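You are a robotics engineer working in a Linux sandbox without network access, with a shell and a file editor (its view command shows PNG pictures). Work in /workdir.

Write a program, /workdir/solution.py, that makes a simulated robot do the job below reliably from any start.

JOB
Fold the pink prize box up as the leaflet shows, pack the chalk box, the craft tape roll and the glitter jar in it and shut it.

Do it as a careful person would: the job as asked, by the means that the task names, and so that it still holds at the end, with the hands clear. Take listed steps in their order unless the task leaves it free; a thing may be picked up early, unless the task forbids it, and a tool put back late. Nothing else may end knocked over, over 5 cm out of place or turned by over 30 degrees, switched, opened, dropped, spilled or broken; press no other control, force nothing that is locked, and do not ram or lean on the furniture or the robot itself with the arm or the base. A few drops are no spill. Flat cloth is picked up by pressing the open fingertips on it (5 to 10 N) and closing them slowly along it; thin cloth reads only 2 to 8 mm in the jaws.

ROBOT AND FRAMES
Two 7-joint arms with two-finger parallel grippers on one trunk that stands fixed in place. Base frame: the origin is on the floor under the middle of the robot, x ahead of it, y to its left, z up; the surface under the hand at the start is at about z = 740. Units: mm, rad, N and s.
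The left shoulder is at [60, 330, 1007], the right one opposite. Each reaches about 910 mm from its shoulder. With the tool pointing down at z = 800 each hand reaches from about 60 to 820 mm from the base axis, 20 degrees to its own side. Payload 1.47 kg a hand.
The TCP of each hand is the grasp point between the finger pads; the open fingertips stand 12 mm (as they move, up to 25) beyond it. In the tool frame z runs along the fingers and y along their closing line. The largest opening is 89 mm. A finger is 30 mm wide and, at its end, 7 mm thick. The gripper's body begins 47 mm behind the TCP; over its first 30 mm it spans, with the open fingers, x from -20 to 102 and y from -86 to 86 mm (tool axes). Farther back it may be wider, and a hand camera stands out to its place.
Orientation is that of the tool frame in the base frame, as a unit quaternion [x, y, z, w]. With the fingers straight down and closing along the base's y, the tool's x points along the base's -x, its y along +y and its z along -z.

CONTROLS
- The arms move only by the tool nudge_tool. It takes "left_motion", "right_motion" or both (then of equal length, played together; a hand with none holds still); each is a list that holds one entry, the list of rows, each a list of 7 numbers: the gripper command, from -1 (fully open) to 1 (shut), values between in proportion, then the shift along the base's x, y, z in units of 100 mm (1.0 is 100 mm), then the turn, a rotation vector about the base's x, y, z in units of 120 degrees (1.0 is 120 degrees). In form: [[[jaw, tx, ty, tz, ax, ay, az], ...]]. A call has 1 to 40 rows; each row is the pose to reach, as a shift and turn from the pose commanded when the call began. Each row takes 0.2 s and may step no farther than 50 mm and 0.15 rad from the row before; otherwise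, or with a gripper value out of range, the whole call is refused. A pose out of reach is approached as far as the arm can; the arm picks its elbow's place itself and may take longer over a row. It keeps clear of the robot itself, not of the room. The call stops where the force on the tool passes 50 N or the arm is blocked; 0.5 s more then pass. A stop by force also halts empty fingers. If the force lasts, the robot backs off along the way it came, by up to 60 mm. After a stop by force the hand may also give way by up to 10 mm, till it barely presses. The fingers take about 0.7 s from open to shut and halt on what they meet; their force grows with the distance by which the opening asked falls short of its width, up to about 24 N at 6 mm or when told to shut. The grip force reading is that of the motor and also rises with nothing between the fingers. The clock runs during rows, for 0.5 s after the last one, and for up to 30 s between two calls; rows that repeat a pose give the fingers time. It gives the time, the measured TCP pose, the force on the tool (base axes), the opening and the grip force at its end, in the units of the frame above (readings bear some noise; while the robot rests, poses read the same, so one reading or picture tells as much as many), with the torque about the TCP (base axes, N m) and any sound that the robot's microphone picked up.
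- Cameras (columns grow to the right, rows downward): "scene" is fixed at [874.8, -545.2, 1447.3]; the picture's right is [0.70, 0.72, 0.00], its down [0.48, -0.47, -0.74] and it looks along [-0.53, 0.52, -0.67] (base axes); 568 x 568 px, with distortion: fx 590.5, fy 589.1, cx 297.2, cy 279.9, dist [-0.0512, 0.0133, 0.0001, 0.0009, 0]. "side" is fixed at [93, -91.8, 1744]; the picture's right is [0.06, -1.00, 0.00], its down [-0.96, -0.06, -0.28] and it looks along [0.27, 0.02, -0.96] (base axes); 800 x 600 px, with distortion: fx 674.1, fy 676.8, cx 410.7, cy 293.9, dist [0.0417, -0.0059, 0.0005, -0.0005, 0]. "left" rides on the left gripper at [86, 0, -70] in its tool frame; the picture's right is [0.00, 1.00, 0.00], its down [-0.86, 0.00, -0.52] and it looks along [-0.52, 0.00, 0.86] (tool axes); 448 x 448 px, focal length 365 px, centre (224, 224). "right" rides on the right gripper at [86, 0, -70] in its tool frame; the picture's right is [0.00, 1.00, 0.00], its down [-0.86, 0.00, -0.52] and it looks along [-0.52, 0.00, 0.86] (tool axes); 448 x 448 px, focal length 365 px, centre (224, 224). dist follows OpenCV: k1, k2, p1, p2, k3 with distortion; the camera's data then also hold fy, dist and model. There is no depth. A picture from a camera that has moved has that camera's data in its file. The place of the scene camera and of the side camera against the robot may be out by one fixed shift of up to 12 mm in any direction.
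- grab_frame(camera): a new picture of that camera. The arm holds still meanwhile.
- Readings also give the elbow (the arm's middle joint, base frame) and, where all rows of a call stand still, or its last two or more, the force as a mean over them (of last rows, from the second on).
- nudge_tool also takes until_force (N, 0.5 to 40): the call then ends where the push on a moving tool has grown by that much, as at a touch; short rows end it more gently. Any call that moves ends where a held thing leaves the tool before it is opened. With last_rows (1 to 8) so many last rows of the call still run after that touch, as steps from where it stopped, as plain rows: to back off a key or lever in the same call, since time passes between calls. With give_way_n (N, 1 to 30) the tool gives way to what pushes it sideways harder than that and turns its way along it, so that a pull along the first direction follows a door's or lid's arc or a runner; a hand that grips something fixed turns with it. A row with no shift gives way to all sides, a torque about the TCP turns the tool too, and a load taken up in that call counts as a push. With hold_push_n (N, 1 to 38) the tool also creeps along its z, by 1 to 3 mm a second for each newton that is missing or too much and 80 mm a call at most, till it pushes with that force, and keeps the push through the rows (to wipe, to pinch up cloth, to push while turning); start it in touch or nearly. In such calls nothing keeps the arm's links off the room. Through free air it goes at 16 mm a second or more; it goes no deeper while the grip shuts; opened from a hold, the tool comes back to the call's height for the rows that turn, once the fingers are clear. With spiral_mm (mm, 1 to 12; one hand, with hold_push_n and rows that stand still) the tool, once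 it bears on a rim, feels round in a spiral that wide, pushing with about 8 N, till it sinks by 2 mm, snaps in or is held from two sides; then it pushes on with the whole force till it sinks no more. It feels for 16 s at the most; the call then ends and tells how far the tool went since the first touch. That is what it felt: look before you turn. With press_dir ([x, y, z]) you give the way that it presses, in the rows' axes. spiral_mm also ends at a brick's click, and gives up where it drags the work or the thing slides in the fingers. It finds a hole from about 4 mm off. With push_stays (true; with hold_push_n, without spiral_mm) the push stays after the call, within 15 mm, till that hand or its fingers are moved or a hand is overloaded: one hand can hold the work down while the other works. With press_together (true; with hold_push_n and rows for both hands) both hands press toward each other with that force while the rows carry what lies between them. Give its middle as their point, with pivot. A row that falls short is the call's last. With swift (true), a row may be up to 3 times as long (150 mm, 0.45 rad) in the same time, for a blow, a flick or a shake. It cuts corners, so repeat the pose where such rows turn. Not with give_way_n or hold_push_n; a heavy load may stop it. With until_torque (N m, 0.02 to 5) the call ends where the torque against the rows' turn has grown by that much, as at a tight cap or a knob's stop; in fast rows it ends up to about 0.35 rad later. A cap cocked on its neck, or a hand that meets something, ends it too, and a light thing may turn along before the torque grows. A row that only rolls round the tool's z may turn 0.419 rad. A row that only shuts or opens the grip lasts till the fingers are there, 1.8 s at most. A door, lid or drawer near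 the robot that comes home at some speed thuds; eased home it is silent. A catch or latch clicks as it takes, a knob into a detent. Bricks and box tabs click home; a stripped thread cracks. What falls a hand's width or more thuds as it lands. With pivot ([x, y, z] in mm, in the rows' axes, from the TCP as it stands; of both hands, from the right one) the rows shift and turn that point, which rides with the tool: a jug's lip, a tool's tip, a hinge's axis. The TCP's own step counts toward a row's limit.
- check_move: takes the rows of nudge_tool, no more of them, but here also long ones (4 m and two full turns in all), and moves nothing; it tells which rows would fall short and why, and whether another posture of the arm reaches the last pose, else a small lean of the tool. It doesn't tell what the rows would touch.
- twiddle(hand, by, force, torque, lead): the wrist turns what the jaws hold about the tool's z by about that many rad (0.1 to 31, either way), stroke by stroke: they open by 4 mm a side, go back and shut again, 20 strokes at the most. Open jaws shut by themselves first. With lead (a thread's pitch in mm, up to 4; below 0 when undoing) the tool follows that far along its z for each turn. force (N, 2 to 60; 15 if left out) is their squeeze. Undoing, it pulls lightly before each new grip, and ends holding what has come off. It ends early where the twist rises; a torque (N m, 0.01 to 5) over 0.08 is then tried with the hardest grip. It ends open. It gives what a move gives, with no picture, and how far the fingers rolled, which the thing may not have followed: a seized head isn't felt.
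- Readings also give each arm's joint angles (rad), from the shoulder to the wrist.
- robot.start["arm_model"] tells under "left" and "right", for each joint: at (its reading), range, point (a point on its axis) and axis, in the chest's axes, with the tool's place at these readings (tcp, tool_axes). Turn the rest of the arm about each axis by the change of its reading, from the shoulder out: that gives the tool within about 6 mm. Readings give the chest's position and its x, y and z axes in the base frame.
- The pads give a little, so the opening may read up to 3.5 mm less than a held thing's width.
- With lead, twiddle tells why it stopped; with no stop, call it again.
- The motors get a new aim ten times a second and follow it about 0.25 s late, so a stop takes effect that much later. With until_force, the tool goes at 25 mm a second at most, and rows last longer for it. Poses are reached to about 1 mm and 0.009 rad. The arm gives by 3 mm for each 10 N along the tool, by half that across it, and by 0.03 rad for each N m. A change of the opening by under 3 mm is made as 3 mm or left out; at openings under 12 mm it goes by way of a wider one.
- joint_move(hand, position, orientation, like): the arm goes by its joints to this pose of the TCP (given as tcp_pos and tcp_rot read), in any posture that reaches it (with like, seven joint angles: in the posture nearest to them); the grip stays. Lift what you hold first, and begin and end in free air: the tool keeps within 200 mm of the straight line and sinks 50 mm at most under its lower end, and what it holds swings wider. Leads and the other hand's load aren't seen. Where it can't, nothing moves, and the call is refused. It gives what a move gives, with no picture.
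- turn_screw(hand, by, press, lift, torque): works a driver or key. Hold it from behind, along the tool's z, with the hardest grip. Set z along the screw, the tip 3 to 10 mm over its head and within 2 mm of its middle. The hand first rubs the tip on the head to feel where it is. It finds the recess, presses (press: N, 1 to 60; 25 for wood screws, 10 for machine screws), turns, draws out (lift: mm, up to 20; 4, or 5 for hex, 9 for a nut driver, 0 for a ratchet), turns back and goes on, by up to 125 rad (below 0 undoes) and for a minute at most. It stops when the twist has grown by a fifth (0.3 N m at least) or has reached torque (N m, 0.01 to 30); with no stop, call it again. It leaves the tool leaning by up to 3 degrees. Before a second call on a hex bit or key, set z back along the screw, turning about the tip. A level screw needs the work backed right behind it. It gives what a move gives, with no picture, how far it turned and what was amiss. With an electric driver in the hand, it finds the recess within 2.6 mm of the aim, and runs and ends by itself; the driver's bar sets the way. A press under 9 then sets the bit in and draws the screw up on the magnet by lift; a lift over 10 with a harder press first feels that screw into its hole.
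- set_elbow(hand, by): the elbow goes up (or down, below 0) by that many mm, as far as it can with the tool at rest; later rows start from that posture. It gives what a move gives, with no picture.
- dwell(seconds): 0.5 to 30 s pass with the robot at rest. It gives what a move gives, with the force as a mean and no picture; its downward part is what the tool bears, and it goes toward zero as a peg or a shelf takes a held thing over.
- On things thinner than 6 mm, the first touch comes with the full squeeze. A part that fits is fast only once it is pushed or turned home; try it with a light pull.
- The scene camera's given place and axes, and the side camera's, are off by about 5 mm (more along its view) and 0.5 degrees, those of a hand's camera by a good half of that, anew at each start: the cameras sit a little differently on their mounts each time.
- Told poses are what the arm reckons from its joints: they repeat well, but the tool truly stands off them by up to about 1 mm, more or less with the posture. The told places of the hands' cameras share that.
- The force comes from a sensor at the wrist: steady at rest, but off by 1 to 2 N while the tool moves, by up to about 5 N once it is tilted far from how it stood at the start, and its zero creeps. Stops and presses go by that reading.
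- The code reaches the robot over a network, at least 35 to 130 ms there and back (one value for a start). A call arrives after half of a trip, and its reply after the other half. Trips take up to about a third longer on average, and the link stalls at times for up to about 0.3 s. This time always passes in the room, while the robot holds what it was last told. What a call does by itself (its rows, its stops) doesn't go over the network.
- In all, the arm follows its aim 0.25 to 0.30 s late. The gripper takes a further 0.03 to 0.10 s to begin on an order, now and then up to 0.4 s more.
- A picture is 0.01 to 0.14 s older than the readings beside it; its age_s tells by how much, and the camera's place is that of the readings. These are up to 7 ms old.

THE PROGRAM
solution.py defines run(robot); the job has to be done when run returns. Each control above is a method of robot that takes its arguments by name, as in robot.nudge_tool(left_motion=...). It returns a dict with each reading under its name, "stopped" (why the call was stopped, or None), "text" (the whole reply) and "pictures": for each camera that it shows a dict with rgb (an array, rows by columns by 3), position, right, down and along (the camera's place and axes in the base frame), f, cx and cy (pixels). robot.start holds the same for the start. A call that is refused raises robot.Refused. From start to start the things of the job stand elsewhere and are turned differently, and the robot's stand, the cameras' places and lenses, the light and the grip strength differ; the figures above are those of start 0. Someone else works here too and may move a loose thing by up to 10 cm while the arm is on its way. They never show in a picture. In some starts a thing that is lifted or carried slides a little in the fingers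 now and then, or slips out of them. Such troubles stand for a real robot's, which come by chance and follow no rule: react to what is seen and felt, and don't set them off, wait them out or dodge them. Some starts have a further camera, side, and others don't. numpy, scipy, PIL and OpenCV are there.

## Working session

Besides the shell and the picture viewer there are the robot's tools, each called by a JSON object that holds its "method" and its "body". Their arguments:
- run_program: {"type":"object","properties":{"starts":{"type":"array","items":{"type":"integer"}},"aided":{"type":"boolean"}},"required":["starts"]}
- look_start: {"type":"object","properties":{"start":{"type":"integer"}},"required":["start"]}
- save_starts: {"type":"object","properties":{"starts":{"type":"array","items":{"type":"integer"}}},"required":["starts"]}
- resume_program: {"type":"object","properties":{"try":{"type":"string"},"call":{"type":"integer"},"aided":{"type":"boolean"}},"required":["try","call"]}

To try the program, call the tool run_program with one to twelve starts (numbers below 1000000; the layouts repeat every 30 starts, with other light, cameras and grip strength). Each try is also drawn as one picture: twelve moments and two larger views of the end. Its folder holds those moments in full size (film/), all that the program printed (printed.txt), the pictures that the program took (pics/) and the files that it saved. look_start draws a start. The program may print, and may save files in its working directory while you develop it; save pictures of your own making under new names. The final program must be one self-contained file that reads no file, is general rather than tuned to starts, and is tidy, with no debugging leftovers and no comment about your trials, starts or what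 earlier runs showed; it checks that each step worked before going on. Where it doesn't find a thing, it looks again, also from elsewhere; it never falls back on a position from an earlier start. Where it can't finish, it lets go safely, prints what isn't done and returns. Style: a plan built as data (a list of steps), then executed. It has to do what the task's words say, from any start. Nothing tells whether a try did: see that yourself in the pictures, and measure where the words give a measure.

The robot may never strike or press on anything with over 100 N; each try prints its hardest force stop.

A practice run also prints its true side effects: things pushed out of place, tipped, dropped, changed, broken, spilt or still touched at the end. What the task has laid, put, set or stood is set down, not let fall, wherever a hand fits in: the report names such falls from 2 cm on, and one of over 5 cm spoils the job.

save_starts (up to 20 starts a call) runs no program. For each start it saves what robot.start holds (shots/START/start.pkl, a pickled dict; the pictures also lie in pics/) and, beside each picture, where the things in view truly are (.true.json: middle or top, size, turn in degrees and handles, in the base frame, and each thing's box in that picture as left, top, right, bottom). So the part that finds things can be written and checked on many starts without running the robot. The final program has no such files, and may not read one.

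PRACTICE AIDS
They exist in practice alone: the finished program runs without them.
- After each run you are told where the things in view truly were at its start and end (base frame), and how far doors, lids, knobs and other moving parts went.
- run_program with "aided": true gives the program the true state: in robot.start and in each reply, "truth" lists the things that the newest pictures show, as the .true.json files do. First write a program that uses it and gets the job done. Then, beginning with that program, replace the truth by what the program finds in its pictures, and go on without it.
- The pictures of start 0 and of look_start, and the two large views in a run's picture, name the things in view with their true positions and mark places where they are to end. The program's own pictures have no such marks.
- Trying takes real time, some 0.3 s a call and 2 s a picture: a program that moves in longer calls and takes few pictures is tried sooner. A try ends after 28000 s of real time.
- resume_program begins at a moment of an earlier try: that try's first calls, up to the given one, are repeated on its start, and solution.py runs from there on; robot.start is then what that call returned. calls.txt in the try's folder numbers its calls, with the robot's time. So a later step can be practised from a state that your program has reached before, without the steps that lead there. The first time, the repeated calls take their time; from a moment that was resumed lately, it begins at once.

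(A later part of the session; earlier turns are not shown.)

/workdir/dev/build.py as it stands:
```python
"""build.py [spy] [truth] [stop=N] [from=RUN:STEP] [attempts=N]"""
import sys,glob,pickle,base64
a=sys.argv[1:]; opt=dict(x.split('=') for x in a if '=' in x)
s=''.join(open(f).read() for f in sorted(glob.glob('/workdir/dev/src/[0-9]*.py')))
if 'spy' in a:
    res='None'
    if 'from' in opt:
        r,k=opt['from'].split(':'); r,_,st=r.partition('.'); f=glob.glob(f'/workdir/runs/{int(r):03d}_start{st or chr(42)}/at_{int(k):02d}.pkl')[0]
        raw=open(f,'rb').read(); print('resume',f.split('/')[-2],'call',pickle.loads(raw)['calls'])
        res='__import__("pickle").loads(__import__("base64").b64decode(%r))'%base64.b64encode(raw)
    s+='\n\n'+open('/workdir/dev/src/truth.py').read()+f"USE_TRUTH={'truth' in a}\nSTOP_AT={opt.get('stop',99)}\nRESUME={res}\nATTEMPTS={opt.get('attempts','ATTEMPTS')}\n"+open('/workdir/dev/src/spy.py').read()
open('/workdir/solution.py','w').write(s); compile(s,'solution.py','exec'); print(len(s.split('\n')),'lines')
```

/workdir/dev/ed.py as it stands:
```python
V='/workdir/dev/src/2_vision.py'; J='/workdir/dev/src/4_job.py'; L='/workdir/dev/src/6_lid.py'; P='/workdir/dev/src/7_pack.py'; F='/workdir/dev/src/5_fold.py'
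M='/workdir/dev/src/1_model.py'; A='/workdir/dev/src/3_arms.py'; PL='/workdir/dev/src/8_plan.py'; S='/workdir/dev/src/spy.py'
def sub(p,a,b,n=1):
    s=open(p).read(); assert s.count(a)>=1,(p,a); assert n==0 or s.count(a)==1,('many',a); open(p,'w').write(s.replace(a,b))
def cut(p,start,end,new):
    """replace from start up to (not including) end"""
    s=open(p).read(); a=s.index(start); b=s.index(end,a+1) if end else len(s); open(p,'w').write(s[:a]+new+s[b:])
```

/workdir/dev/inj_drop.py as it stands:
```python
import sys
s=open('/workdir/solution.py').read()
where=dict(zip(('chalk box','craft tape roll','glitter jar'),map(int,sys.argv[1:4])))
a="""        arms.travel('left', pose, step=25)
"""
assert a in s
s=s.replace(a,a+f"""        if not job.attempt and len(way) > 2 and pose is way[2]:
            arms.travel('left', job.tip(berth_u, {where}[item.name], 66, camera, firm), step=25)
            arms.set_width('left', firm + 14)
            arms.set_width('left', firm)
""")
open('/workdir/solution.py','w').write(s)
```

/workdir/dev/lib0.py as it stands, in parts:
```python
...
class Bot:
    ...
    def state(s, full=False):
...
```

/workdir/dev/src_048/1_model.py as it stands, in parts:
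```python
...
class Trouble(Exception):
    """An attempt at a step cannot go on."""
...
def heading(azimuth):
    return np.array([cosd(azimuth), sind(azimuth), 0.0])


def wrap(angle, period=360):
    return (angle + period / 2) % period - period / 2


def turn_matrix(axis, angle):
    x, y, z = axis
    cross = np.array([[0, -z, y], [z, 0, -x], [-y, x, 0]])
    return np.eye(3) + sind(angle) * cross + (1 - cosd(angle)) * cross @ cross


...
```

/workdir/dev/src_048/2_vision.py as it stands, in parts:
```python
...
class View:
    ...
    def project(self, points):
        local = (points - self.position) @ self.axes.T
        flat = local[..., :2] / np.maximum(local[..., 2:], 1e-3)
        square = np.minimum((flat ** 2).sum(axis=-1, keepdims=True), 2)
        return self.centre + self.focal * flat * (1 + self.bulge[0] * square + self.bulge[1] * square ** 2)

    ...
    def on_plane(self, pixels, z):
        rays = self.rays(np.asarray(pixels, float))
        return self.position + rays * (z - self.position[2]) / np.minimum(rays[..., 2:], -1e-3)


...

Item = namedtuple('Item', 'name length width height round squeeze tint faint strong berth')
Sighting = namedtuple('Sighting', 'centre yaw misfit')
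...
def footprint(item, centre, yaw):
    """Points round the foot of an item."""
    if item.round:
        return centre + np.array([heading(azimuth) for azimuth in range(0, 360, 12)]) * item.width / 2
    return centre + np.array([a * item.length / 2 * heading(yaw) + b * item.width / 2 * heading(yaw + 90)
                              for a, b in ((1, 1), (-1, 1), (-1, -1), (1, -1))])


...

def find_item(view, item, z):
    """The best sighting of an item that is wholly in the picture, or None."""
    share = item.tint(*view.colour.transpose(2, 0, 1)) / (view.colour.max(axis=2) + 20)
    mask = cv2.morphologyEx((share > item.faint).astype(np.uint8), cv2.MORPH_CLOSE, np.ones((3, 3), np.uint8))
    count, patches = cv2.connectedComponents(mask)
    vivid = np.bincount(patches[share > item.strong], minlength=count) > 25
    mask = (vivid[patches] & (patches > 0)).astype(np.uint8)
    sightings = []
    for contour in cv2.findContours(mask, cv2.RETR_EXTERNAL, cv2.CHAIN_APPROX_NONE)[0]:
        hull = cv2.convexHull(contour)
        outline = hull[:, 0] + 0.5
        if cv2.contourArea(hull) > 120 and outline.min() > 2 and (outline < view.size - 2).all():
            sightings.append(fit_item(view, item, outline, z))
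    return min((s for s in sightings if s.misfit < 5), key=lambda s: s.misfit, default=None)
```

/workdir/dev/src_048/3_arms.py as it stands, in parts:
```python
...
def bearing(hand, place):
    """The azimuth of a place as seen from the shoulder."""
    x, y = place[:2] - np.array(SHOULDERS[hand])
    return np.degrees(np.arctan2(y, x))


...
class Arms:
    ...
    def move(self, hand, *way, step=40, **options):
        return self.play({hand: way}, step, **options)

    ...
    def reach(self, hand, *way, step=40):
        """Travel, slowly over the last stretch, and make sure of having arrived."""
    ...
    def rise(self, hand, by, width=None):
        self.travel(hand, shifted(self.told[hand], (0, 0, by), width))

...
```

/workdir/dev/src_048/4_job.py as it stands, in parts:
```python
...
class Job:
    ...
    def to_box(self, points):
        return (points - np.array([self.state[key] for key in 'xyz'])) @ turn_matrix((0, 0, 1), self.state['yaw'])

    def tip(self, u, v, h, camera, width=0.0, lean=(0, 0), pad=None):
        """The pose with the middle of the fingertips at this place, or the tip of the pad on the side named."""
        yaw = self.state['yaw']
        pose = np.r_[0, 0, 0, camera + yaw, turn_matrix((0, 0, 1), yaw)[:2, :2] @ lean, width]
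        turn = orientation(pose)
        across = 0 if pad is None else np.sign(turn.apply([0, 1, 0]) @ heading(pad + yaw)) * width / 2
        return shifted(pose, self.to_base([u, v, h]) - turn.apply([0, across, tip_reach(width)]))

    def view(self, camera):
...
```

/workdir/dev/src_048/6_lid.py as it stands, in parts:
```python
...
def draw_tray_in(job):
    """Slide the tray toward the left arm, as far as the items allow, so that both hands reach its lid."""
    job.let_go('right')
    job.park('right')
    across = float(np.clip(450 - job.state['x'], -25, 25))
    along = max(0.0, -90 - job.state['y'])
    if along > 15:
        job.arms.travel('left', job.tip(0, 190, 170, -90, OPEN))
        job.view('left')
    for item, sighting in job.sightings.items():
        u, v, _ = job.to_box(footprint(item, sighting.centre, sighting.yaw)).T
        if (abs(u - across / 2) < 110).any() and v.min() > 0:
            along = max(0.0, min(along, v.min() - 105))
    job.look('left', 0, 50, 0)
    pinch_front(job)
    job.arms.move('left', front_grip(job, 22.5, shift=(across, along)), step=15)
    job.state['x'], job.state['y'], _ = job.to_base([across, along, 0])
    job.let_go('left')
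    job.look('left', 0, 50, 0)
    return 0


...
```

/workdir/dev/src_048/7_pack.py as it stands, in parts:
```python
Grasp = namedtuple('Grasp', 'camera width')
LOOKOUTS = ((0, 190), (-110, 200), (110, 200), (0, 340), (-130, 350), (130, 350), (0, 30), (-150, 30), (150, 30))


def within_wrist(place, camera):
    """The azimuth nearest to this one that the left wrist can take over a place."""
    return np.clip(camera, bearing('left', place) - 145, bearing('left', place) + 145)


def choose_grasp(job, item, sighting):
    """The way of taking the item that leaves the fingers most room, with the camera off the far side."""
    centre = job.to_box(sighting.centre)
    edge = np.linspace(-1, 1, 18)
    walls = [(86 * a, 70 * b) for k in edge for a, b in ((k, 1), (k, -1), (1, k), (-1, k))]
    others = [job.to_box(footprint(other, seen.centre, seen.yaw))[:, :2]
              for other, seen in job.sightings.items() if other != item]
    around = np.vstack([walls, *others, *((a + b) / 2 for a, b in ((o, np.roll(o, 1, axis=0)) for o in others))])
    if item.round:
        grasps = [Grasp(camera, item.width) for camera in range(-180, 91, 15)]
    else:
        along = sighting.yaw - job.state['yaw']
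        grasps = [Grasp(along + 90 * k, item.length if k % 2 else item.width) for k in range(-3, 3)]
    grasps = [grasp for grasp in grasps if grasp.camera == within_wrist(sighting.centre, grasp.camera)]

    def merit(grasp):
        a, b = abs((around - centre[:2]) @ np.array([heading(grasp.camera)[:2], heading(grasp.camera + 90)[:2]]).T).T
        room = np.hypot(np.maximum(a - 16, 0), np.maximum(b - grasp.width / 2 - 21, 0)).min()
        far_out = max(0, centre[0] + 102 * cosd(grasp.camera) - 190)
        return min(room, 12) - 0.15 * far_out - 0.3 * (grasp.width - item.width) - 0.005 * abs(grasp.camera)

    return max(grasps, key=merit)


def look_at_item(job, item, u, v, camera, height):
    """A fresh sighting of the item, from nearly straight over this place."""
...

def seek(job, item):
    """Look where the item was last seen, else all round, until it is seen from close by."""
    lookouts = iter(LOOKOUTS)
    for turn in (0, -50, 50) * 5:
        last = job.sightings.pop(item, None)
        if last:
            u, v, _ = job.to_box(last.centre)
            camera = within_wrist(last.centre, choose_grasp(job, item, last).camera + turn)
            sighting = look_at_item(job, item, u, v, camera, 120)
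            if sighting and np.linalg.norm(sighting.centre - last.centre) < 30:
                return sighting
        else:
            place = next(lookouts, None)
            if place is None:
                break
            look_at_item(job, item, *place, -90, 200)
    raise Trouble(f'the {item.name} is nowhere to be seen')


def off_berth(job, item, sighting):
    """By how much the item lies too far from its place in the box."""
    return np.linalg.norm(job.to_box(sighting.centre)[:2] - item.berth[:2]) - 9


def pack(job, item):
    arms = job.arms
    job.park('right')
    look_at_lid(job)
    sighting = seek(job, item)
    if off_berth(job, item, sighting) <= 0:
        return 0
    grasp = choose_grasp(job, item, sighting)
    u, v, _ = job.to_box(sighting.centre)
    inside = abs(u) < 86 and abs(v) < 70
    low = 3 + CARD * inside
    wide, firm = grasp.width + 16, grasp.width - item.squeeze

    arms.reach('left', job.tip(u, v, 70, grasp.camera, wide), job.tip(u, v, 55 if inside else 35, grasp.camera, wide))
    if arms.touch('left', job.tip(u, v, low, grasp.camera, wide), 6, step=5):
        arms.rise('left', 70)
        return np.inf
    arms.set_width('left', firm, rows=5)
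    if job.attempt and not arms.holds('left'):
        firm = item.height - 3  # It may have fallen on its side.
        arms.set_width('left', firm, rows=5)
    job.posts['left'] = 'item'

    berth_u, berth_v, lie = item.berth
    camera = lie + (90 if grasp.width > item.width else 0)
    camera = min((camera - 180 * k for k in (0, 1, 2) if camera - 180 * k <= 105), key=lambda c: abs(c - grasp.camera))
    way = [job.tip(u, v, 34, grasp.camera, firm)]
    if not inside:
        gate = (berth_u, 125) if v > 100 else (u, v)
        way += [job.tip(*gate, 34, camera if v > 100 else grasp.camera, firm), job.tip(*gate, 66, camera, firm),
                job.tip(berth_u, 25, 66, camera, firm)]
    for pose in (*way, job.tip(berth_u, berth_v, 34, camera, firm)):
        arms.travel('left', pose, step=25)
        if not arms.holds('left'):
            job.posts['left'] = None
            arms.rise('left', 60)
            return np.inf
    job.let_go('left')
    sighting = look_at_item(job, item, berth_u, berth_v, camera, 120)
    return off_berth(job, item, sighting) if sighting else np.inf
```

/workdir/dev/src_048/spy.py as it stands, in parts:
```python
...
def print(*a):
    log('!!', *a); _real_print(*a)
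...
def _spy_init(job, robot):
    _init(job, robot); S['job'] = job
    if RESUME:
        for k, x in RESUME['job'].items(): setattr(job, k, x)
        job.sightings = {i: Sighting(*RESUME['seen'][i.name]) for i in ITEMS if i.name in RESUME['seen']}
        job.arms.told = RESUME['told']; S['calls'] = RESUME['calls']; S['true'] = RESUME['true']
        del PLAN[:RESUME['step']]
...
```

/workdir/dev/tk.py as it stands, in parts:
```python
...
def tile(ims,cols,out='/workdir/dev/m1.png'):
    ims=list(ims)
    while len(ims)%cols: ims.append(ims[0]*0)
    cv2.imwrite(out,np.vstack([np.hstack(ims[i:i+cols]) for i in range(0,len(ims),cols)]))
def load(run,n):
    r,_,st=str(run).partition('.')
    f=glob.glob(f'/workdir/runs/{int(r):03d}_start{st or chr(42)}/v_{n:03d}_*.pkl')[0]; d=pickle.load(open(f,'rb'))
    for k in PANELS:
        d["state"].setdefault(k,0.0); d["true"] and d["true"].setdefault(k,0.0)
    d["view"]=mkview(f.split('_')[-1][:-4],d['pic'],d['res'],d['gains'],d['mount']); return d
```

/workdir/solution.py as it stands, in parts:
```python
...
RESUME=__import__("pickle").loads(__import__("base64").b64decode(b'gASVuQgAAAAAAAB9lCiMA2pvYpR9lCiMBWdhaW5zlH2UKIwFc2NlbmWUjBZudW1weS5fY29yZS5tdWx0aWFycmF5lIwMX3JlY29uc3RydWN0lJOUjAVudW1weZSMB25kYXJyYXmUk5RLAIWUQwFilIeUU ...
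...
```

View /workdir/dev/m1.png

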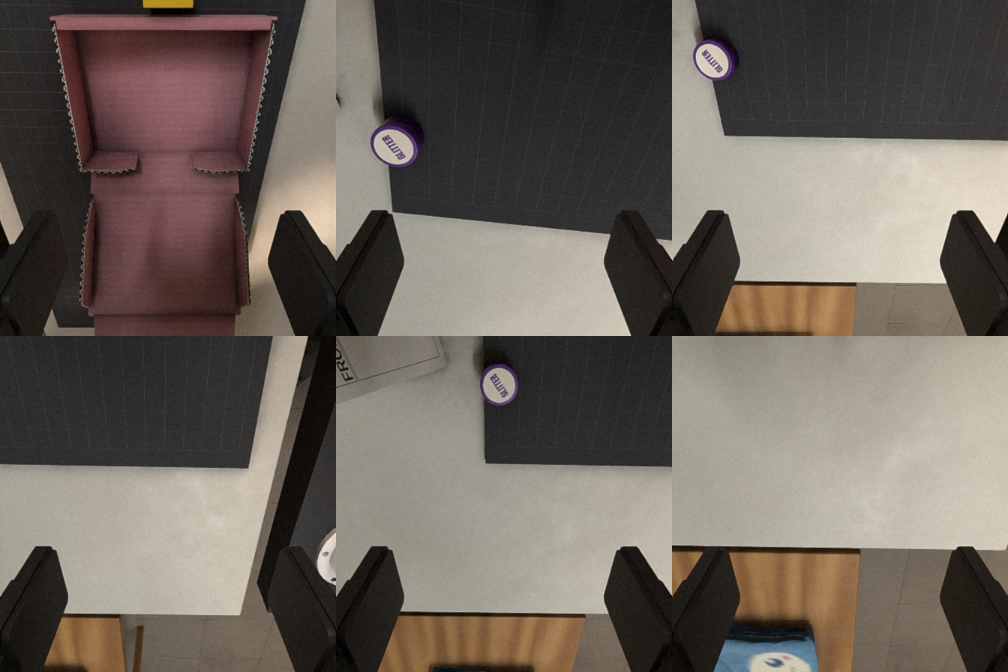

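```bash
cd /workdir; for r in 037_start15:17 039_start0:16 039_start1:15 039_start12:17 039_start2:17 039_start26:16 039_start28:17 039_start4:17 041_start36:17 041_start50:15 041_start52:17 041_start59:15; do d=${r%:*}; k=${r#*:}; echo "## $r"; awk "/^== $k .* try 0/{f=1;next} /miss/{if(f)exit} f" runs/$d/log.txt | grep -E "^#" | tail -n 4 | sed -E 's/^(#[0-9]+) [a-z_:0-9 ]+ l/\1 l/' | cut -c1-150; done
```

```text
## 037_start15:17
#372 l(-176.1,132.6,3.6) F(-1,0,-0) w34 g18 | gl=267,37,762,t0
#373 l(-175.7,132.3,35.0) F(-1,0,-0) w30 | gl=268,46,760,t0 stopped in row 2 (left hand): the held thing left 
#374 l(-176.2,132.3,33.8) F(-1,0,-0) w30 | 
#375 l(-176.3,132.7,94.2) F(-1,0,-0) w30 | 
## 039_start0:16
#337 l(-55.9,238.4,3.0) F(0,-0,0) w58 | 
#338 l(-55.8,238.5,3.4) F(0,-0,0) w37 | 
#339 l(-55.7,238.3,34.1) F(-0,-1,0) w37 | 
#340 l(-55.0,238.5,94.5) F(-0,-0,0) w37 | 
## 039_start1:15
#316 l(29.7,287.5,2.9) F(-0,-0,-0) w36 g18 | ch=564,195,759,t0
#317 l(29.5,287.8,34.1) F(0,-0,-0) w33 | ch=563,195,758,t0 stopped in row 2 (left hand): the held thing left 
#318 l(29.5,287.8,34.2) F(0,-0,-0) w33 | 
#319 l(29.5,287.8,93.4) F(-0,-0,-0) w33 | 
## 039_start12:17
#353 l(-115.5,198.2,3.0) F(-0,-0,0) w50 | gl=351,18,760,t0
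#354 l(-115.7,198.0,3.1) F(-0,-0,-0) w31 | 
#355 l(-115.5,197.8,35.1) F(0,-1,-0) w31 | 
#356 l(-115.8,198.2,94.3) F(-1,-0,-0) w31 | ~=451,-108,1.5
## 039_start2:17
#350 l(67.9,185.3,3.3) F(1,0,0) w50 | 
#351 l(68.7,185.2,3.5) F(1,1,0) w31 | 
#352 l(67.8,185.2,33.7) F(0,1,-0) w31 | 
#353 l(68.4,185.3,93.6) F(0,0,0) w31 | 
## 039_start26:16
#340 l(105.8,268.9,119.7) F(-1,-1,-0) w89 | ~=427,-76,-0.5
#342 l(136.3,247.3,35.2) F(-1,-1,-1) w58 | cr=597,131,750,t0
#343 l(135.7,247.5,10.8) F(-1,-0,1) w58 | cr=598,129,750,t0
#344 l(135.3,247.8,81.0) F(-1,-0,-0) w58 | cr=598,128,750,t0
## 039_start28:17
#354 l(-23.6,218.5,34.8) F(-0,0,0) w34 g4 | gl=436,134,793,t0
#355 l(47.8,124.6,33.0) F(0,-0,0) w34 g4 | gl=506,39,792,t0
#356 l(48.2,124.6,66.4) F(-1,-0,0) w34 g3 | gl=506,39,825,t0
#357 l(48.1,124.9,126.5) F(-0,-0,1) w34 g4 | gl=506,40,885,t0
## 039_start4:17
#353 l(95.4,118.7,2.6) F(0,-0,0) w50 | gl=553,60,760,t0
#354 l(95.5,118.4,3.0) F(-0,0,0) w31 | 
#355 l(95.6,118.7,33.7) F(-0,0,0) w31 | 
#356 l(94.5,118.2,94.1) F(-0,0,0) w31 | 
## 041_start36:17
#396 l(47.5,125.0,66.6) F(0,0,0) w34 g18 | gl=496,35,825,t0
#397 l(47.9,24.4,66.0) F(0,0,0) w25 | gl=497,-69,763,t0 stopped in row 4 (left hand): the held thing left 
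#398 l(48.5,25.4,66.0) F(0,0,0) w30 | 
#399 l(48.2,25.4,125.8) F(0,0,-0) w30 | 
## 041_start50:15
#326 l(-130.6,167.8,120.0) F(-1,0,-0) w89 | ~=436,-90,0.5
#328 l(-96.1,157.5,34.5) F(-1,-0,0) w52 | ~=436,-90,0.0 ch=325,123,758,t0
#329 l(-96.4,157.8,19.8) F(-1,0,1) w52 | 
#330 l(-96.3,157.5,89.6) F(-0,0,-0) w52 | 
## 041_start52:17
#350 l(136.0,142.8,2.9) F(0,-0,0) w50 | 
#351 l(136.0,143.0,0.7) F(0,-0,0) w30 | 
#352 l(135.5,143.2,33.5) F(0,-0,0) w30 | 
#353 l(135.3,143.4,93.5) F(0,-0,-0) w30 | 
## 041_start59:15
#314 l(-124.2,231.8,2.8) F(1,0,1) w52 | 
#315 l(-124.3,232.0,0.5) F(1,0,1) w33 | 
#316 l(-124.7,232.5,33.8) F(0,1,0) w33 | 
#317 l(-124.6,232.8,94.4) F(0,1,1) w33 | 
```

```bash
cd /workdir/dev; python3 - <<'E'
from ed import *
cut(V,"Item = namedtuple('Item'","def find_item",'''Item = namedtuple('Item', 'name size round squeeze tint faint strong berth')
Sighting = namedtuple('Sighting', 'centre yaw lie size points misfit')

CHALK = Item('chalk box', (62, 36, 20), False, 3, lambda r, g, b: np.minimum(r, g) - b, 0.19, 0.45, (0, -2, 90))
TAPE = Item('craft tape roll', (42, 42, 20), True, 4.5, lambda r, g, b: np.minimum(g, b) - r, 0.18, 0.25, (-47, -2, 0))
JAR = Item('glitter jar', (34, 34, 24), True, 4, lambda r, g, b: np.minimum(r, b - 0.15 * r) - g, 0.06, 0.15, (48, -2, 0))
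ITEMS = (CHALK, TAPE, JAR)
FLAT, ON_SIDE, ON_END = [0, 1, 2], [0, 2, 1], [1, 2, 0]
COMPASS = np.array([heading(azimuth)[:2] for azimuth in range(0, 360, 10)])


def fit_item(view, item, lie, outline, z):
    """The place on the level z at which the silhouette of the item, lying so, is most like this outline.

    Glare may have taken a corner off the outline, so large misses count for little."""
    ring = COMPASS if item.round else ((1, 1), (0, 1), (-1, 1), (-1, 0), (-1, -1), (0, -1), (1, -1), (1, 0))
    size = np.array(item.size)[lie]
    body = (np.array([(*point, end) for end in (-1, 1) for point in ring])[:, lie] + (0, 0, 1)) * size / 2
    extent = (outline @ COMPASS.T).max(axis=0)
    ground = view.on_plane(outline, z + size[2] / 2)
    (x, y), (long, short), angle = cv2.minAreaRect(ground[:, :2].astype(np.float32))

    def points(guess):
        return body @ turn_matrix((0, 0, 1), guess[2]).T + (guess[0], guess[1], z)

    def misses(guess):
        return (view.project(points(guess)) @ COMPASS.T).max(axis=0) - extent

    def settled(guess):
        for tolerance in (4, 3, 2, 1.5, 1, 1, 1, 1):
            miss = misses(guess)
            slopes = np.array([misses(guess + 0.3 * unit) - miss for unit in np.eye(3)]).T / 0.3
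            weighed = slopes.T / (1 + (miss * grain / tolerance) ** 2)
            guess = guess - np.linalg.solve(weighed @ slopes + 0.1 * np.eye(3), weighed @ miss)
        misfit = np.percentile(abs(misses(guess)), 75) * grain + 1.5 * (lie != FLAT)
        return Sighting(np.array([guess[0], guess[1], z]), wrap(guess[2], 180), lie, size, points(guess), misfit)

    grain = np.linalg.norm(ground.mean(axis=0) - view.position) / view.focal[0]
    yaws = [angle + 90 * (long < short)] if lie == FLAT else range(0, 180, 45)
    return min((settled(np.array([x, y, yaw])) for yaw in yaws), key=lambda sighting: sighting.misfit)


''')
sub(V,"            sightings.append(fit_item(view, item, outline, z))","            sightings += [fit_item(view, item, lie, outline, z) for lie in lies]")
sub(V,'def find_item(view, item, z):','def find_item(view, item, z, lies=(FLAT,)):')
sub(L,"job.to_box(footprint(item, sighting.centre, sighting.yaw)).T","job.to_box(sighting.points).T")
sub(L,"    for item, sighting in job.sightings.items():\n        u, v, _ =","    for sighting in job.sightings.values():\n        u, v, _ =")
E
cat > it.py <<'E'
"""it.py RUN... : item finder on saved views against the truth"""
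from tk import *
import os
res={}
for r in sys.argv[1:]:
  for f in sorted(glob.glob(f'/workdir/runs/{int(r):03d}_start*/v_3*_left.pkl')):
    run=f.split('/')[-2].replace('_start','.'); n=int(os.path.basename(f)[2:5]); d=load(run,n); v=d['view']
    for it in ITEMS:
        t=d['items'].get(it.name); s=find_item(v,it,d['state']['z'],(FLAT,ON_SIDE,ON_END)[:3-it.round])
        if s is None or t is None: continue
        e=np.linalg.norm(s.centre[:2]-t['centre'][:2]); res.setdefault(it.name,[]).append((e,s.misfit))
        if s.lie!=FLAT or t['tilt']>20: print(run,n,it.name,'lie',s.lie,'tilt',t['tilt'],'err %.1f mis %.1f yaw %.0f'%(e,s.misfit,s.yaw))
for k,x in res.items(): x=np.array(x); print(k,len(x),np.percentile(x,[50,90,99],axis=0).T.round(1).tolist())
E
time python3 it.py 49 41 | cut -c1-150
```

```text
049.38 353 chalk box lie [1, 2, 0] tilt 90 err 2.0 mis 2.3 yaw 0
049.38 383 chalk box lie [1, 2, 0] tilt 90 err 1.9 mis 2.2 yaw 1
chalk box 78 [[1.6, 3.2, 4.0], [0.9, 1.2, 2.2]]
glitter jar 56 [[1.5, 2.6, 3.9], [0.5, 1.0, 1.3]]
craft tape roll 69 [[2.0, 3.4, 5.1], [0.8, 1.2, 1.6]]
real	0m6.883s
user	0m7.112s
sys	0m0.169s
```

```bash
cd /workdir/dev; sed -i 's/v_3\*_left.pkl/v_*_*t.pkl/' it.py; time python3 it.py 39 41 | cut -c1-150 | tail -20; python3 - <<'E'
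from tk import *
ims=[cv2.resize(np.ascontiguousarray(load('49',n)['view'].rgb[:,:,::-1]),None,fx=0.75,fy=0.75) for n in (343,345,353)]
tile(ims,3)
E
```

```text
039.1 15 glitter jar lie [0, 2, 1] tilt 0 err 8.2 mis 3.9 yaw -14
039.2 7 craft tape roll lie [0, 2, 1] tilt 0 err 12.1 mis 4.9 yaw 42
039.23 343 craft tape roll lie [0, 2, 1] tilt 0 err 13.2 mis 4.6 yaw 68
039.26 3 craft tape roll lie [0, 1, 2] tilt 23 err 3.9 mis 1.8 yaw -14
039.26 11 craft tape roll lie [0, 1, 2] tilt 23 err 3.7 mis 2.9 yaw 26
039.26 21 craft tape roll lie [0, 1, 2] tilt 23 err 5.7 mis 3.1 yaw 66
039.26 129 craft tape roll lie [0, 1, 2] tilt 21 err 5.7 mis 2.2 yaw 49
039.28 376 glitter jar lie [0, 1, 2] tilt 88 err 3.4 mis 1.6 yaw -85
039.28 378 glitter jar lie [0, 2, 1] tilt 88 err 1.4 mis 2.0 yaw 6
039.28 391 glitter jar lie [0, 1, 2] tilt 88 err 2.0 mis 1.6 yaw -2
041.57 198 glitter jar lie [0, 2, 1] tilt 0 err 10.1 mis 4.7 yaw -9
craft tape roll 293 [[2.4, 5.3, 13.4], [0.9, 2.2, 4.1]]
glitter jar 249 [[2.2, 5.1, 11.4], [0.8, 2.6, 4.4]]
chalk box 257 [[2.0, 3.9, 12.1], [1.0, 1.4, 3.3]]
real	0m44.708s
user	0m44.820s
sys	0m1.507s
```

View /workdir/dev/m1.png

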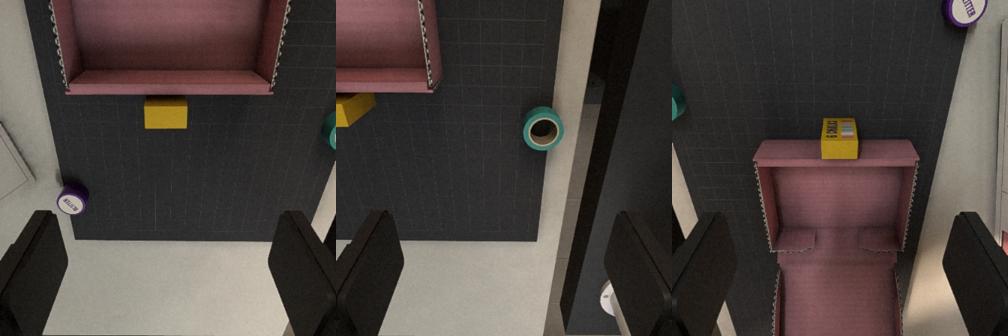

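```bash
cd /workdir/dev; python3 - <<'E'
from ed import *
sub(V,'def find_item(view, item, z, lies=(FLAT,)):','def find_item(view, item, z):')
sub(V,"    sightings = []\n","    sightings, lies = [], (FLAT, ON_SIDE) if item.round else (FLAT, ON_SIDE, ON_END)\n")
cut(P,"LOOKOUTS = ","def within_wrist",'''LOOKOUTS = ((0, 130, 90), (0, 190, -90), (-110, 200, -90), (110, 200, -90), (0, 340, -90), (-130, 350, -90),
            (130, 350, -90), (0, 30, -90), (-150, 30, -90), (150, 30, -90))
HEADROOM = 44


''')
cut(P,"    others = [job.to_box(footprint","    grasps = [grasp for grasp",'''    others = [job.to_box(seen.points)[:, :2] for other, seen in job.sightings.items() if other != item]
    around = np.vstack([walls, *others])
    length, width, _ = sighting.size
    if item.round and sighting.lie == FLAT:
        grasps = [Grasp(camera, width) for camera in range(-180, 91, 15)]
    else:
        along = sighting.yaw - job.state['yaw']
        grasps = [Grasp(along + 90 * k, length if k % 2 else width) for k in range(-3, 3)]
''')
sub(P,"0.3 * (grasp.width - item.width)","0.3 * (grasp.width - width)")
cut(P,"def seek","def off_berth",'''def seek(job, item):
    """Look where the item was last seen, else all round, until it is seen from close by."""
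    for lookout in (None, *LOOKOUTS):
        if lookout:
            look_at_item(job, item, *lookout, 200)
        for turn in (0, 180, -50) if item in job.sightings else ():
            last = job.sightings[item]
            u, v, _ = job.to_box(last.centre)
            camera = within_wrist(last.centre, wrap(choose_grasp(job, item, last).camera + turn + 20) - 20)
            sighting = look_at_item(job, item, u, v, camera, 120)
            if sighting and np.linalg.norm(sighting.centre - last.centre) < 30:
                return sighting
        job.sightings.pop(item, None)
    raise Trouble(f'the {item.name} is nowhere to be seen')


def in_tray(job, sighting):
    return bool((abs(job.to_box(sighting.centre)[:2]) < (86, 70)).all())


def lay_flat(job, sighting):
    """Tip over an item that has landed on its end, away from the tray's walls."""
    centre, camera = job.to_box(sighting.centre)[:2], sighting.yaw - job.state['yaw']
    ahead = heading(camera + 90)[:2]
    if (ahead @ centre > 0) == in_tray(job, sighting):
        ahead = -ahead
    job.arms.reach('left', *[job.tip(*(centre - 25 * ahead), h, camera) for h in (110, 55)])
    job.arms.move('left', job.tip(*(centre + 15 * ahead), 55, camera), step=4)
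    job.arms.rise('left', 60)


''')
sub(P,'''    sighting = seek(job, item)
    if off_berth''','''    sighting = seek(job, item)
    if sighting.size[2] > HEADROOM:
        lay_flat(job, sighting)
        sighting = seek(job, item)
    if off_berth''')
sub(P,"    inside = abs(u) < 86 and abs(v) < 70\n","    inside = in_tray(job, sighting)\n")
sub(P,"firm = item.height - 3  # It may have fallen on its side.","firm = min(item.size) - 3  # It may have fallen on its side.")
sub(P,'''    berth_u, berth_v, lie = item.berth
    camera = lie + (90 if grasp.width > item.width else 0)''','''    berth_u, berth_v, azimuth = item.berth
    camera = azimuth + (90 if grasp.width > sighting.size[1] else 0)''')
sub(P,'''    """By how much the item lies too far from its place in the box."""
    return np.linalg.norm(job.to_box(sighting.centre)[:2] - item.berth[:2]) - 9''','''    """By how much the item lies too far from its place in the box."""
    if sighting is None or sighting.size[2] > HEADROOM:
        return np.inf
    return np.linalg.norm(job.to_box(sighting.centre)[:2] - item.berth[:2]) - 9''')
sub(P,'''    sighting = look_at_item(job, item, berth_u, berth_v, camera, 120)
    return off_berth(job, item, sighting) if sighting else np.inf''','''    return off_berth(job, item, look_at_item(job, item, berth_u, berth_v, camera, 120))''')
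sub(S,"Sighting(*RESUME['seen'][i.name]) for i","(lambda s: Sighting(*s) if len(s) > 3 else Sighting(s[0], s[1], FLAT, np.array(i.size), s[0] + np.array([heading(a) * i.size[0] / 2 for a in range(0, 360, 30)]), s[2]))(RESUME['seen'][i.name]) for i")
E
grep -n "item\.\(width\|length\|height\)\|footprint" src/*.py mock.py; sed -i "s/,(FLAT,ON_SIDE,ON_END)\[:3-it.round\])/)/" it.py
cd ..; python3 dev/build.py spy attempts=4 from=41.38:15; python3 dev/inj_drop.py 70 72 68
```

```text
resume 041_start38 call 309
1624 lines
```

```bash
cd /workdir/dev; python3 - <<'E'
from ed import *
sub(P,"    return np.clip(camera, bearing('left', place) - 145, bearing('left', place) + 145)","    middle = bearing('left', place)\n    return middle + np.clip(wrap(camera - middle), -145, 145)")
sub(P,"if grasp.camera == within_wrist(sighting.centre, grasp.camera)]","if abs(grasp.camera - within_wrist(sighting.centre, grasp.camera)) < 1]")
sub(P,"wrap(choose_grasp(job, item, last).camera + turn + 20) - 20)","choose_grasp(job, item, last).camera + turn)")
E
cd ..; python3 dev/build.py spy attempts=4 from=41.38:15; python3 dev/inj_drop.py 70 72 68
```

```text
resume 041_start38 call 309
1625 lines
```

{"method": "resume_program", "body": {"try": "041_start38", "call": 309, "aided": true}}

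```text
start 38: the program ran to its end; ended at 908 s after 138 calls; force stops 0; side effects: none; picture: runs/050_start38/film.png
truly, at the start (base frame, mm): pink prize box middle [403.0, -157.0, 749.0], turned -180.0 degrees; chalk box middle [478.0, 74.0, 758.0], turned 98.0 degrees; pink prize box inside top [403.0, -159.0, 751.0], turned -180.0 degrees; craft tape roll middle [247.0, 32.0, 758.0], turned -98.0 degrees; glitter jar middle [552.0, 128.0, 760.0], turned -54.0 degrees; pink prize box left lid wing middle [504.0, -346.0, 749.0], turned to 0.0 degrees (shut 90.0, open 0.0); pink prize box left back ear middle [514.0, -252.0, 749.0], turned to 0.0 degrees (shut 90.0, open 0.0); pink prize box lid middle [404.0, -343.0, 749.0], turned to 0.0 degrees (shut 90.0, open 0.0); pink prize box back wall middle [403.0, -253.0, 749.0], turned to -0.0 degrees (shut 90.0, open 0.0); pink prize box left side middle [514.0, -157.0, 749.0], turned to 0.0 degrees (shut 90.0, open 0.0); pink prize box lid flap middle [404.0, -429.0, 749.0], turned to 0.0 degrees (shut 90.0, open 0.0); project board middle [403.0, -169.0, 744.0], turned -90.0 degrees; pink prize box right lid wing middle [304.0, -347.0, 749.0], turned to 0.0 degrees (shut 90.0, open 0.0); pink prize box right back ear middle [293.0, -253.0, 749.0], turned to 0.0 degrees (shut 90.0, open 0.0); pink prize box inner wall middle [402.0, -7.0, 749.0], turned to 0.0 degrees (shut 90.0, open 0.0); pink prize box wall top middle [402.0, -34.0, 749.0], turned to -0.0 degrees (shut 90.0, open 0.0)
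truly, at the end (base frame, mm): pink prize box middle [443.0, -88.0, 749.0], turned -179.0 degrees; chalk box middle [445.0, -89.0, 761.0], turned -89.0 degrees; pink prize box inside top [443.0, -89.0, 751.0], turned -179.0 degrees; craft tape roll middle [400.0, -90.0, 761.0], turned 168.0 degrees; pink prize box wall top middle [441.0, -19.0, 798.0], turned to 86.3 degrees (shut 90.0, open 0.0); pink prize box front wall middle [441.0, -16.0, 774.0], turned to 89.4 degrees (shut 90.0, open 0.0); pink prize box inner wall middle [441.0, -23.0, 774.0], turned to 92.8 degrees (shut 90.0, open 0.0); pink prize box lid flap middle [441.0, -27.0, 774.0], turned to 88.4 degrees (shut 90.0, open 0.0); pink prize box lid middle [443.0, -93.0, 796.0], turned to 91.8 degrees (shut 90.0, open 0.0); pink prize box left lid wing middle [524.0, -89.0, 778.0], turned to 90.5 degrees (shut 90.0, open 0.0); pink prize box left side middle [529.0, -86.0, 774.0], turned to 89.3 degrees (shut 90.0, open 0.0); pink prize box left back ear middle [504.0, -155.0, 774.0], turned to 89.6 degrees (shut 90.0, open 0.0); pink prize box back wall middle [444.0, -159.0, 774.0], turned to 89.8 degrees (shut 90.0, open 0.0); pink prize box right lid wing middle [361.0, -92.0, 778.0], turned to 92.1 degrees (shut 90.0, open 0.0); pink prize box right side middle [356.0, -89.0, 774.0], turned to 89.5 degrees (shut 90.0, open 0.0); pink prize box right back ear middle [384.0, -157.0, 774.0], turned to 89.6 degrees (shut 90.0, open 0.0)
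truly, parts that move: pink prize box left lid wing turns from 90 (shut) to 0 (open) degrees: 0 at the start, 0 to 90.5 on the way, 90.5 at the end; pink prize box left back ear turns from 90 (shut) to 0 (open) degrees: 0 at the start, 0 to 90.1 on the way, 89.6 at the end; pink prize box lid turns from 90 (shut) to 0 (open) degrees: 0 at the start, 0 to 91.8 on the way, 91.8 at the end; pink prize box back wall turns from 90 (shut) to 0 (open) degrees: -0 at the start, -0 to 90.5 on the way, 89.8 at the end; pink prize box left side turns from 90 (shut) to 0 (open) degrees: 0 at the start, 0 to 89.3 on the way, 89.3 at the end; pink prize box lid flap turns from 90 (shut) to 0 (open) degrees: 0 at the start, 0 to 105.4 on the way, 88.4 at the end; pink prize box right lid wing turns from 90 (shut) to 0 (open) degrees: 0 at the start, 0 to 92.2 on the way, 92.1 at the end; pink prize box right back ear turns from 90 (shut) to 0 (open) degrees: 0 at the start, 0 to 90.1 on the way, 89.6 at the end
The box is packed and shut.
```

```bash
cd /workdir; grep -E "^==|miss|!!|,t[1-9]|lay_flat|thud|END|Error" runs/050_start38/log.txt | cut -c1-150
```

```text
== 15 pack the chalk box try 0 call 309 t=646
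#317 pack:1390 set_width:586 l(39.9,160.3,0.8) F(0,0,-0) w36 g19 | ch=482,73,758,t1
#318 pack:1405 l(39.8,160.4,33.9) F(0,0,-0) w36 g19 | ch=482,73,792,t1
#319 pack:1405 l(0.4,125.3,34.1) F(0,0,-0) w36 g19 | ch=443,37,792,t1
#320 pack:1405 l(-0.2,125.2,66.3) F(0,0,-0) w36 g19 | ch=442,37,824,t1
#321 pack:1407 l(0.6,69.5,66.6) F(0,0,-0) w36 g19 | ch=444,-19,824,t1
#322 pack:1408 set_width:586 l(-0.6,69.9,67.7) F(0,0,-0) w47 | ch=441,50,758,t180
   -> miss inf
== 15 pack the chalk box try 1 call 324 t=668
#334 pack:1386 l(-1.2,139.4,35.3) F(-0,0,0) w53 | ch=474,134,758,t180
   -> miss inf
== 15 pack the chalk box try 2 call 339 t=702
#349 pack:1390 set_width:586 l(33.5,221.0,0.5) F(0,0,-0) w36 g19 | ch=475,134,758,t180
#350 pack:1405 l(33.3,221.9,34.2) F(0,0,-1) w36 g19 | ch=474,134,792,t180
#351 pack:1405 l(-0.2,124.2,34.4) F(0,0,-1) w36 g19 | ch=443,36,792,t180
#352 pack:1405 l(0.3,124.9,65.7) F(0,0,-0) w36 g20 | ch=443,37,823,t180
#353 pack:1405 l(0.6,24.7,66.0) F(0,-0,-1) w36 g19 | ch=445,-64,824,t180
#354 pack:1405 l(0.0,-2.3,34.6) F(0,-0,-0) w36 g19 | ch=445,-90,792,t180
#355 let_go:711 touch:590 l(-0.0,-1.9,3.6) F(0,-0,-0) w36 g20 | ch=445,-90,761,t180
   -> miss -6.6
== 16 pack the craft tape roll try 0 call 359 t=738
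#372 pack:1408 set_width:586 l(-47.1,71.6,67.4) F(0,0,-0) w52 | cr=393,30,758,t180
   -> miss inf
== 16 pack the craft tape roll try 1 call 374 t=759
#386 pack:1390 set_width:586 l(-48.8,120.7,1.0) F(0,0,0) w40 g7 | cr=395,31,758,t180
#387 pack:1405 l(-48.5,120.5,34.5) F(0,0,-0) w40 g7 | cr=395,30,792,t180
#388 pack:1405 l(-47.2,125.3,34.4) F(0,0,-0) w40 g7 | cr=397,37,791,t180
#389 pack:1405 l(-46.9,125.2,66.5) F(0,-0,0) w40 g7 | cr=397,37,824,t180
#390 pack:1405 l(-46.8,24.3,66.1) F(1,0,-0) w40 g7 | cr=399,-64,823,t180
#391 pack:1405 l(-47.5,-1.7,35.0) F(0,0,-0) w40 g7 | cr=399,-90,792,t180
#392 let_go:711 touch:590 l(-47.3,-1.8,4.1) F(0,0,-0) w40 g7 | cr=400,-91,761,t180
   -> miss -7.0
== 17 pack the glitter jar try 0 call 399 t=803
#412 pack:1408 set_width:586 l(48.3,67.7,67.1) F(0,0,-0) w44 | gl=491,-16,811,t16
   -> miss -8.3
== 18 shut the lid try 0 call 420 t=834
#430 shut_lid:1273 swing_lid:1242 l(0.1,129.7,129.7) F(0,0,-1) w48 | lid=50 ~=443,-89,1.0 cr=400,-90,761,t180 gl=493,-89,763,t0
#432 shut_lid:1274 tuck_flap:1256 l(-0.2,54.2,129.8) F(0,0,-1) w48 | ~=443,-88,1.0 ch=445,-89,761,t180 gl=493,-88,763,t0
   -> miss -8.9
!! The box is packed and shut.
END  447 calls 22 pics
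```

```bash
cd /workdir && ls dev/src && wc -l dev/src/*.py && cat dev/build.py && cat dev/inj_drop.py
```

```text
1_model.py
2_vision.py
3_arms.py
4_job.py
5_fold.py
6_lid.py
7_pack.py
8_plan.py
spy.py
truth.py
  173 dev/src/1_model.py
  276 dev/src/2_vision.py
  174 dev/src/3_arms.py
  124 dev/src/4_job.py
  339 dev/src/5_fold.py
  200 dev/src/6_lid.py
  127 dev/src/7_pack.py
   56 dev/src/8_plan.py
  112 dev/src/spy.py
   37 dev/src/truth.py
 1618 total
"""build.py [spy] [truth] [stop=N] [from=RUN:STEP] [attempts=N]"""
import sys,glob,pickle,base64
a=sys.argv[1:]; opt=dict(x.split('=') for x in a if '=' in x)
s=''.join(open(f).read() for f in sorted(glob.glob('/workdir/dev/src/[0-9]*.py')))
if 'spy' in a:
    res='None'
    if 'from' in opt:
        r,k=opt['from'].split(':'); r,_,st=r.partition('.'); f=glob.glob(f'/workdir/runs/{int(r):03d}_start{st or chr(42)}/at_{int(k):02d}.pkl')[0]
        raw=open(f,'rb').read(); print('resume',f.split('/')[-2],'call',pickle.loads(raw)['calls'])
        res='__import__("pickle").loads(__import__("base64").b64decode(%r))'%base64.b64encode(raw)
    s+='\n\n'+open('/workdir/dev/src/truth.py').read()+f"USE_TRUTH={'truth' in a}\nSTOP_AT={opt.get('stop',99)}\nRESUME={res}\nATTEMPTS={opt.get('attempts','ATTEMPTS')}\n"+open('/workdir/dev/src/spy.py').read()
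open('/workdir/solution.py','w').write(s); compile(s,'solution.py','exec'); print(len(s.split('\n')),'lines')
import sys
s=open('/workdir/solution.py').read()
where=dict(zip(('chalk box','craft tape roll','glitter jar'),map(int,sys.argv[1:4])))
a="""        arms.travel('left', pose, step=25)
"""
assert a in s
s=s.replace(a,a+f"""        if not job.attempt and len(way) > 2 and pose is way[2]:
            arms.travel('left', job.tip(berth_u, {where}[item.name], 66, camera, firm), step=25)
            arms.set_width('left', firm + 14)
            arms.set_width('left', firm)
""")
open('/workdir/solution.py','w').write(s)
```

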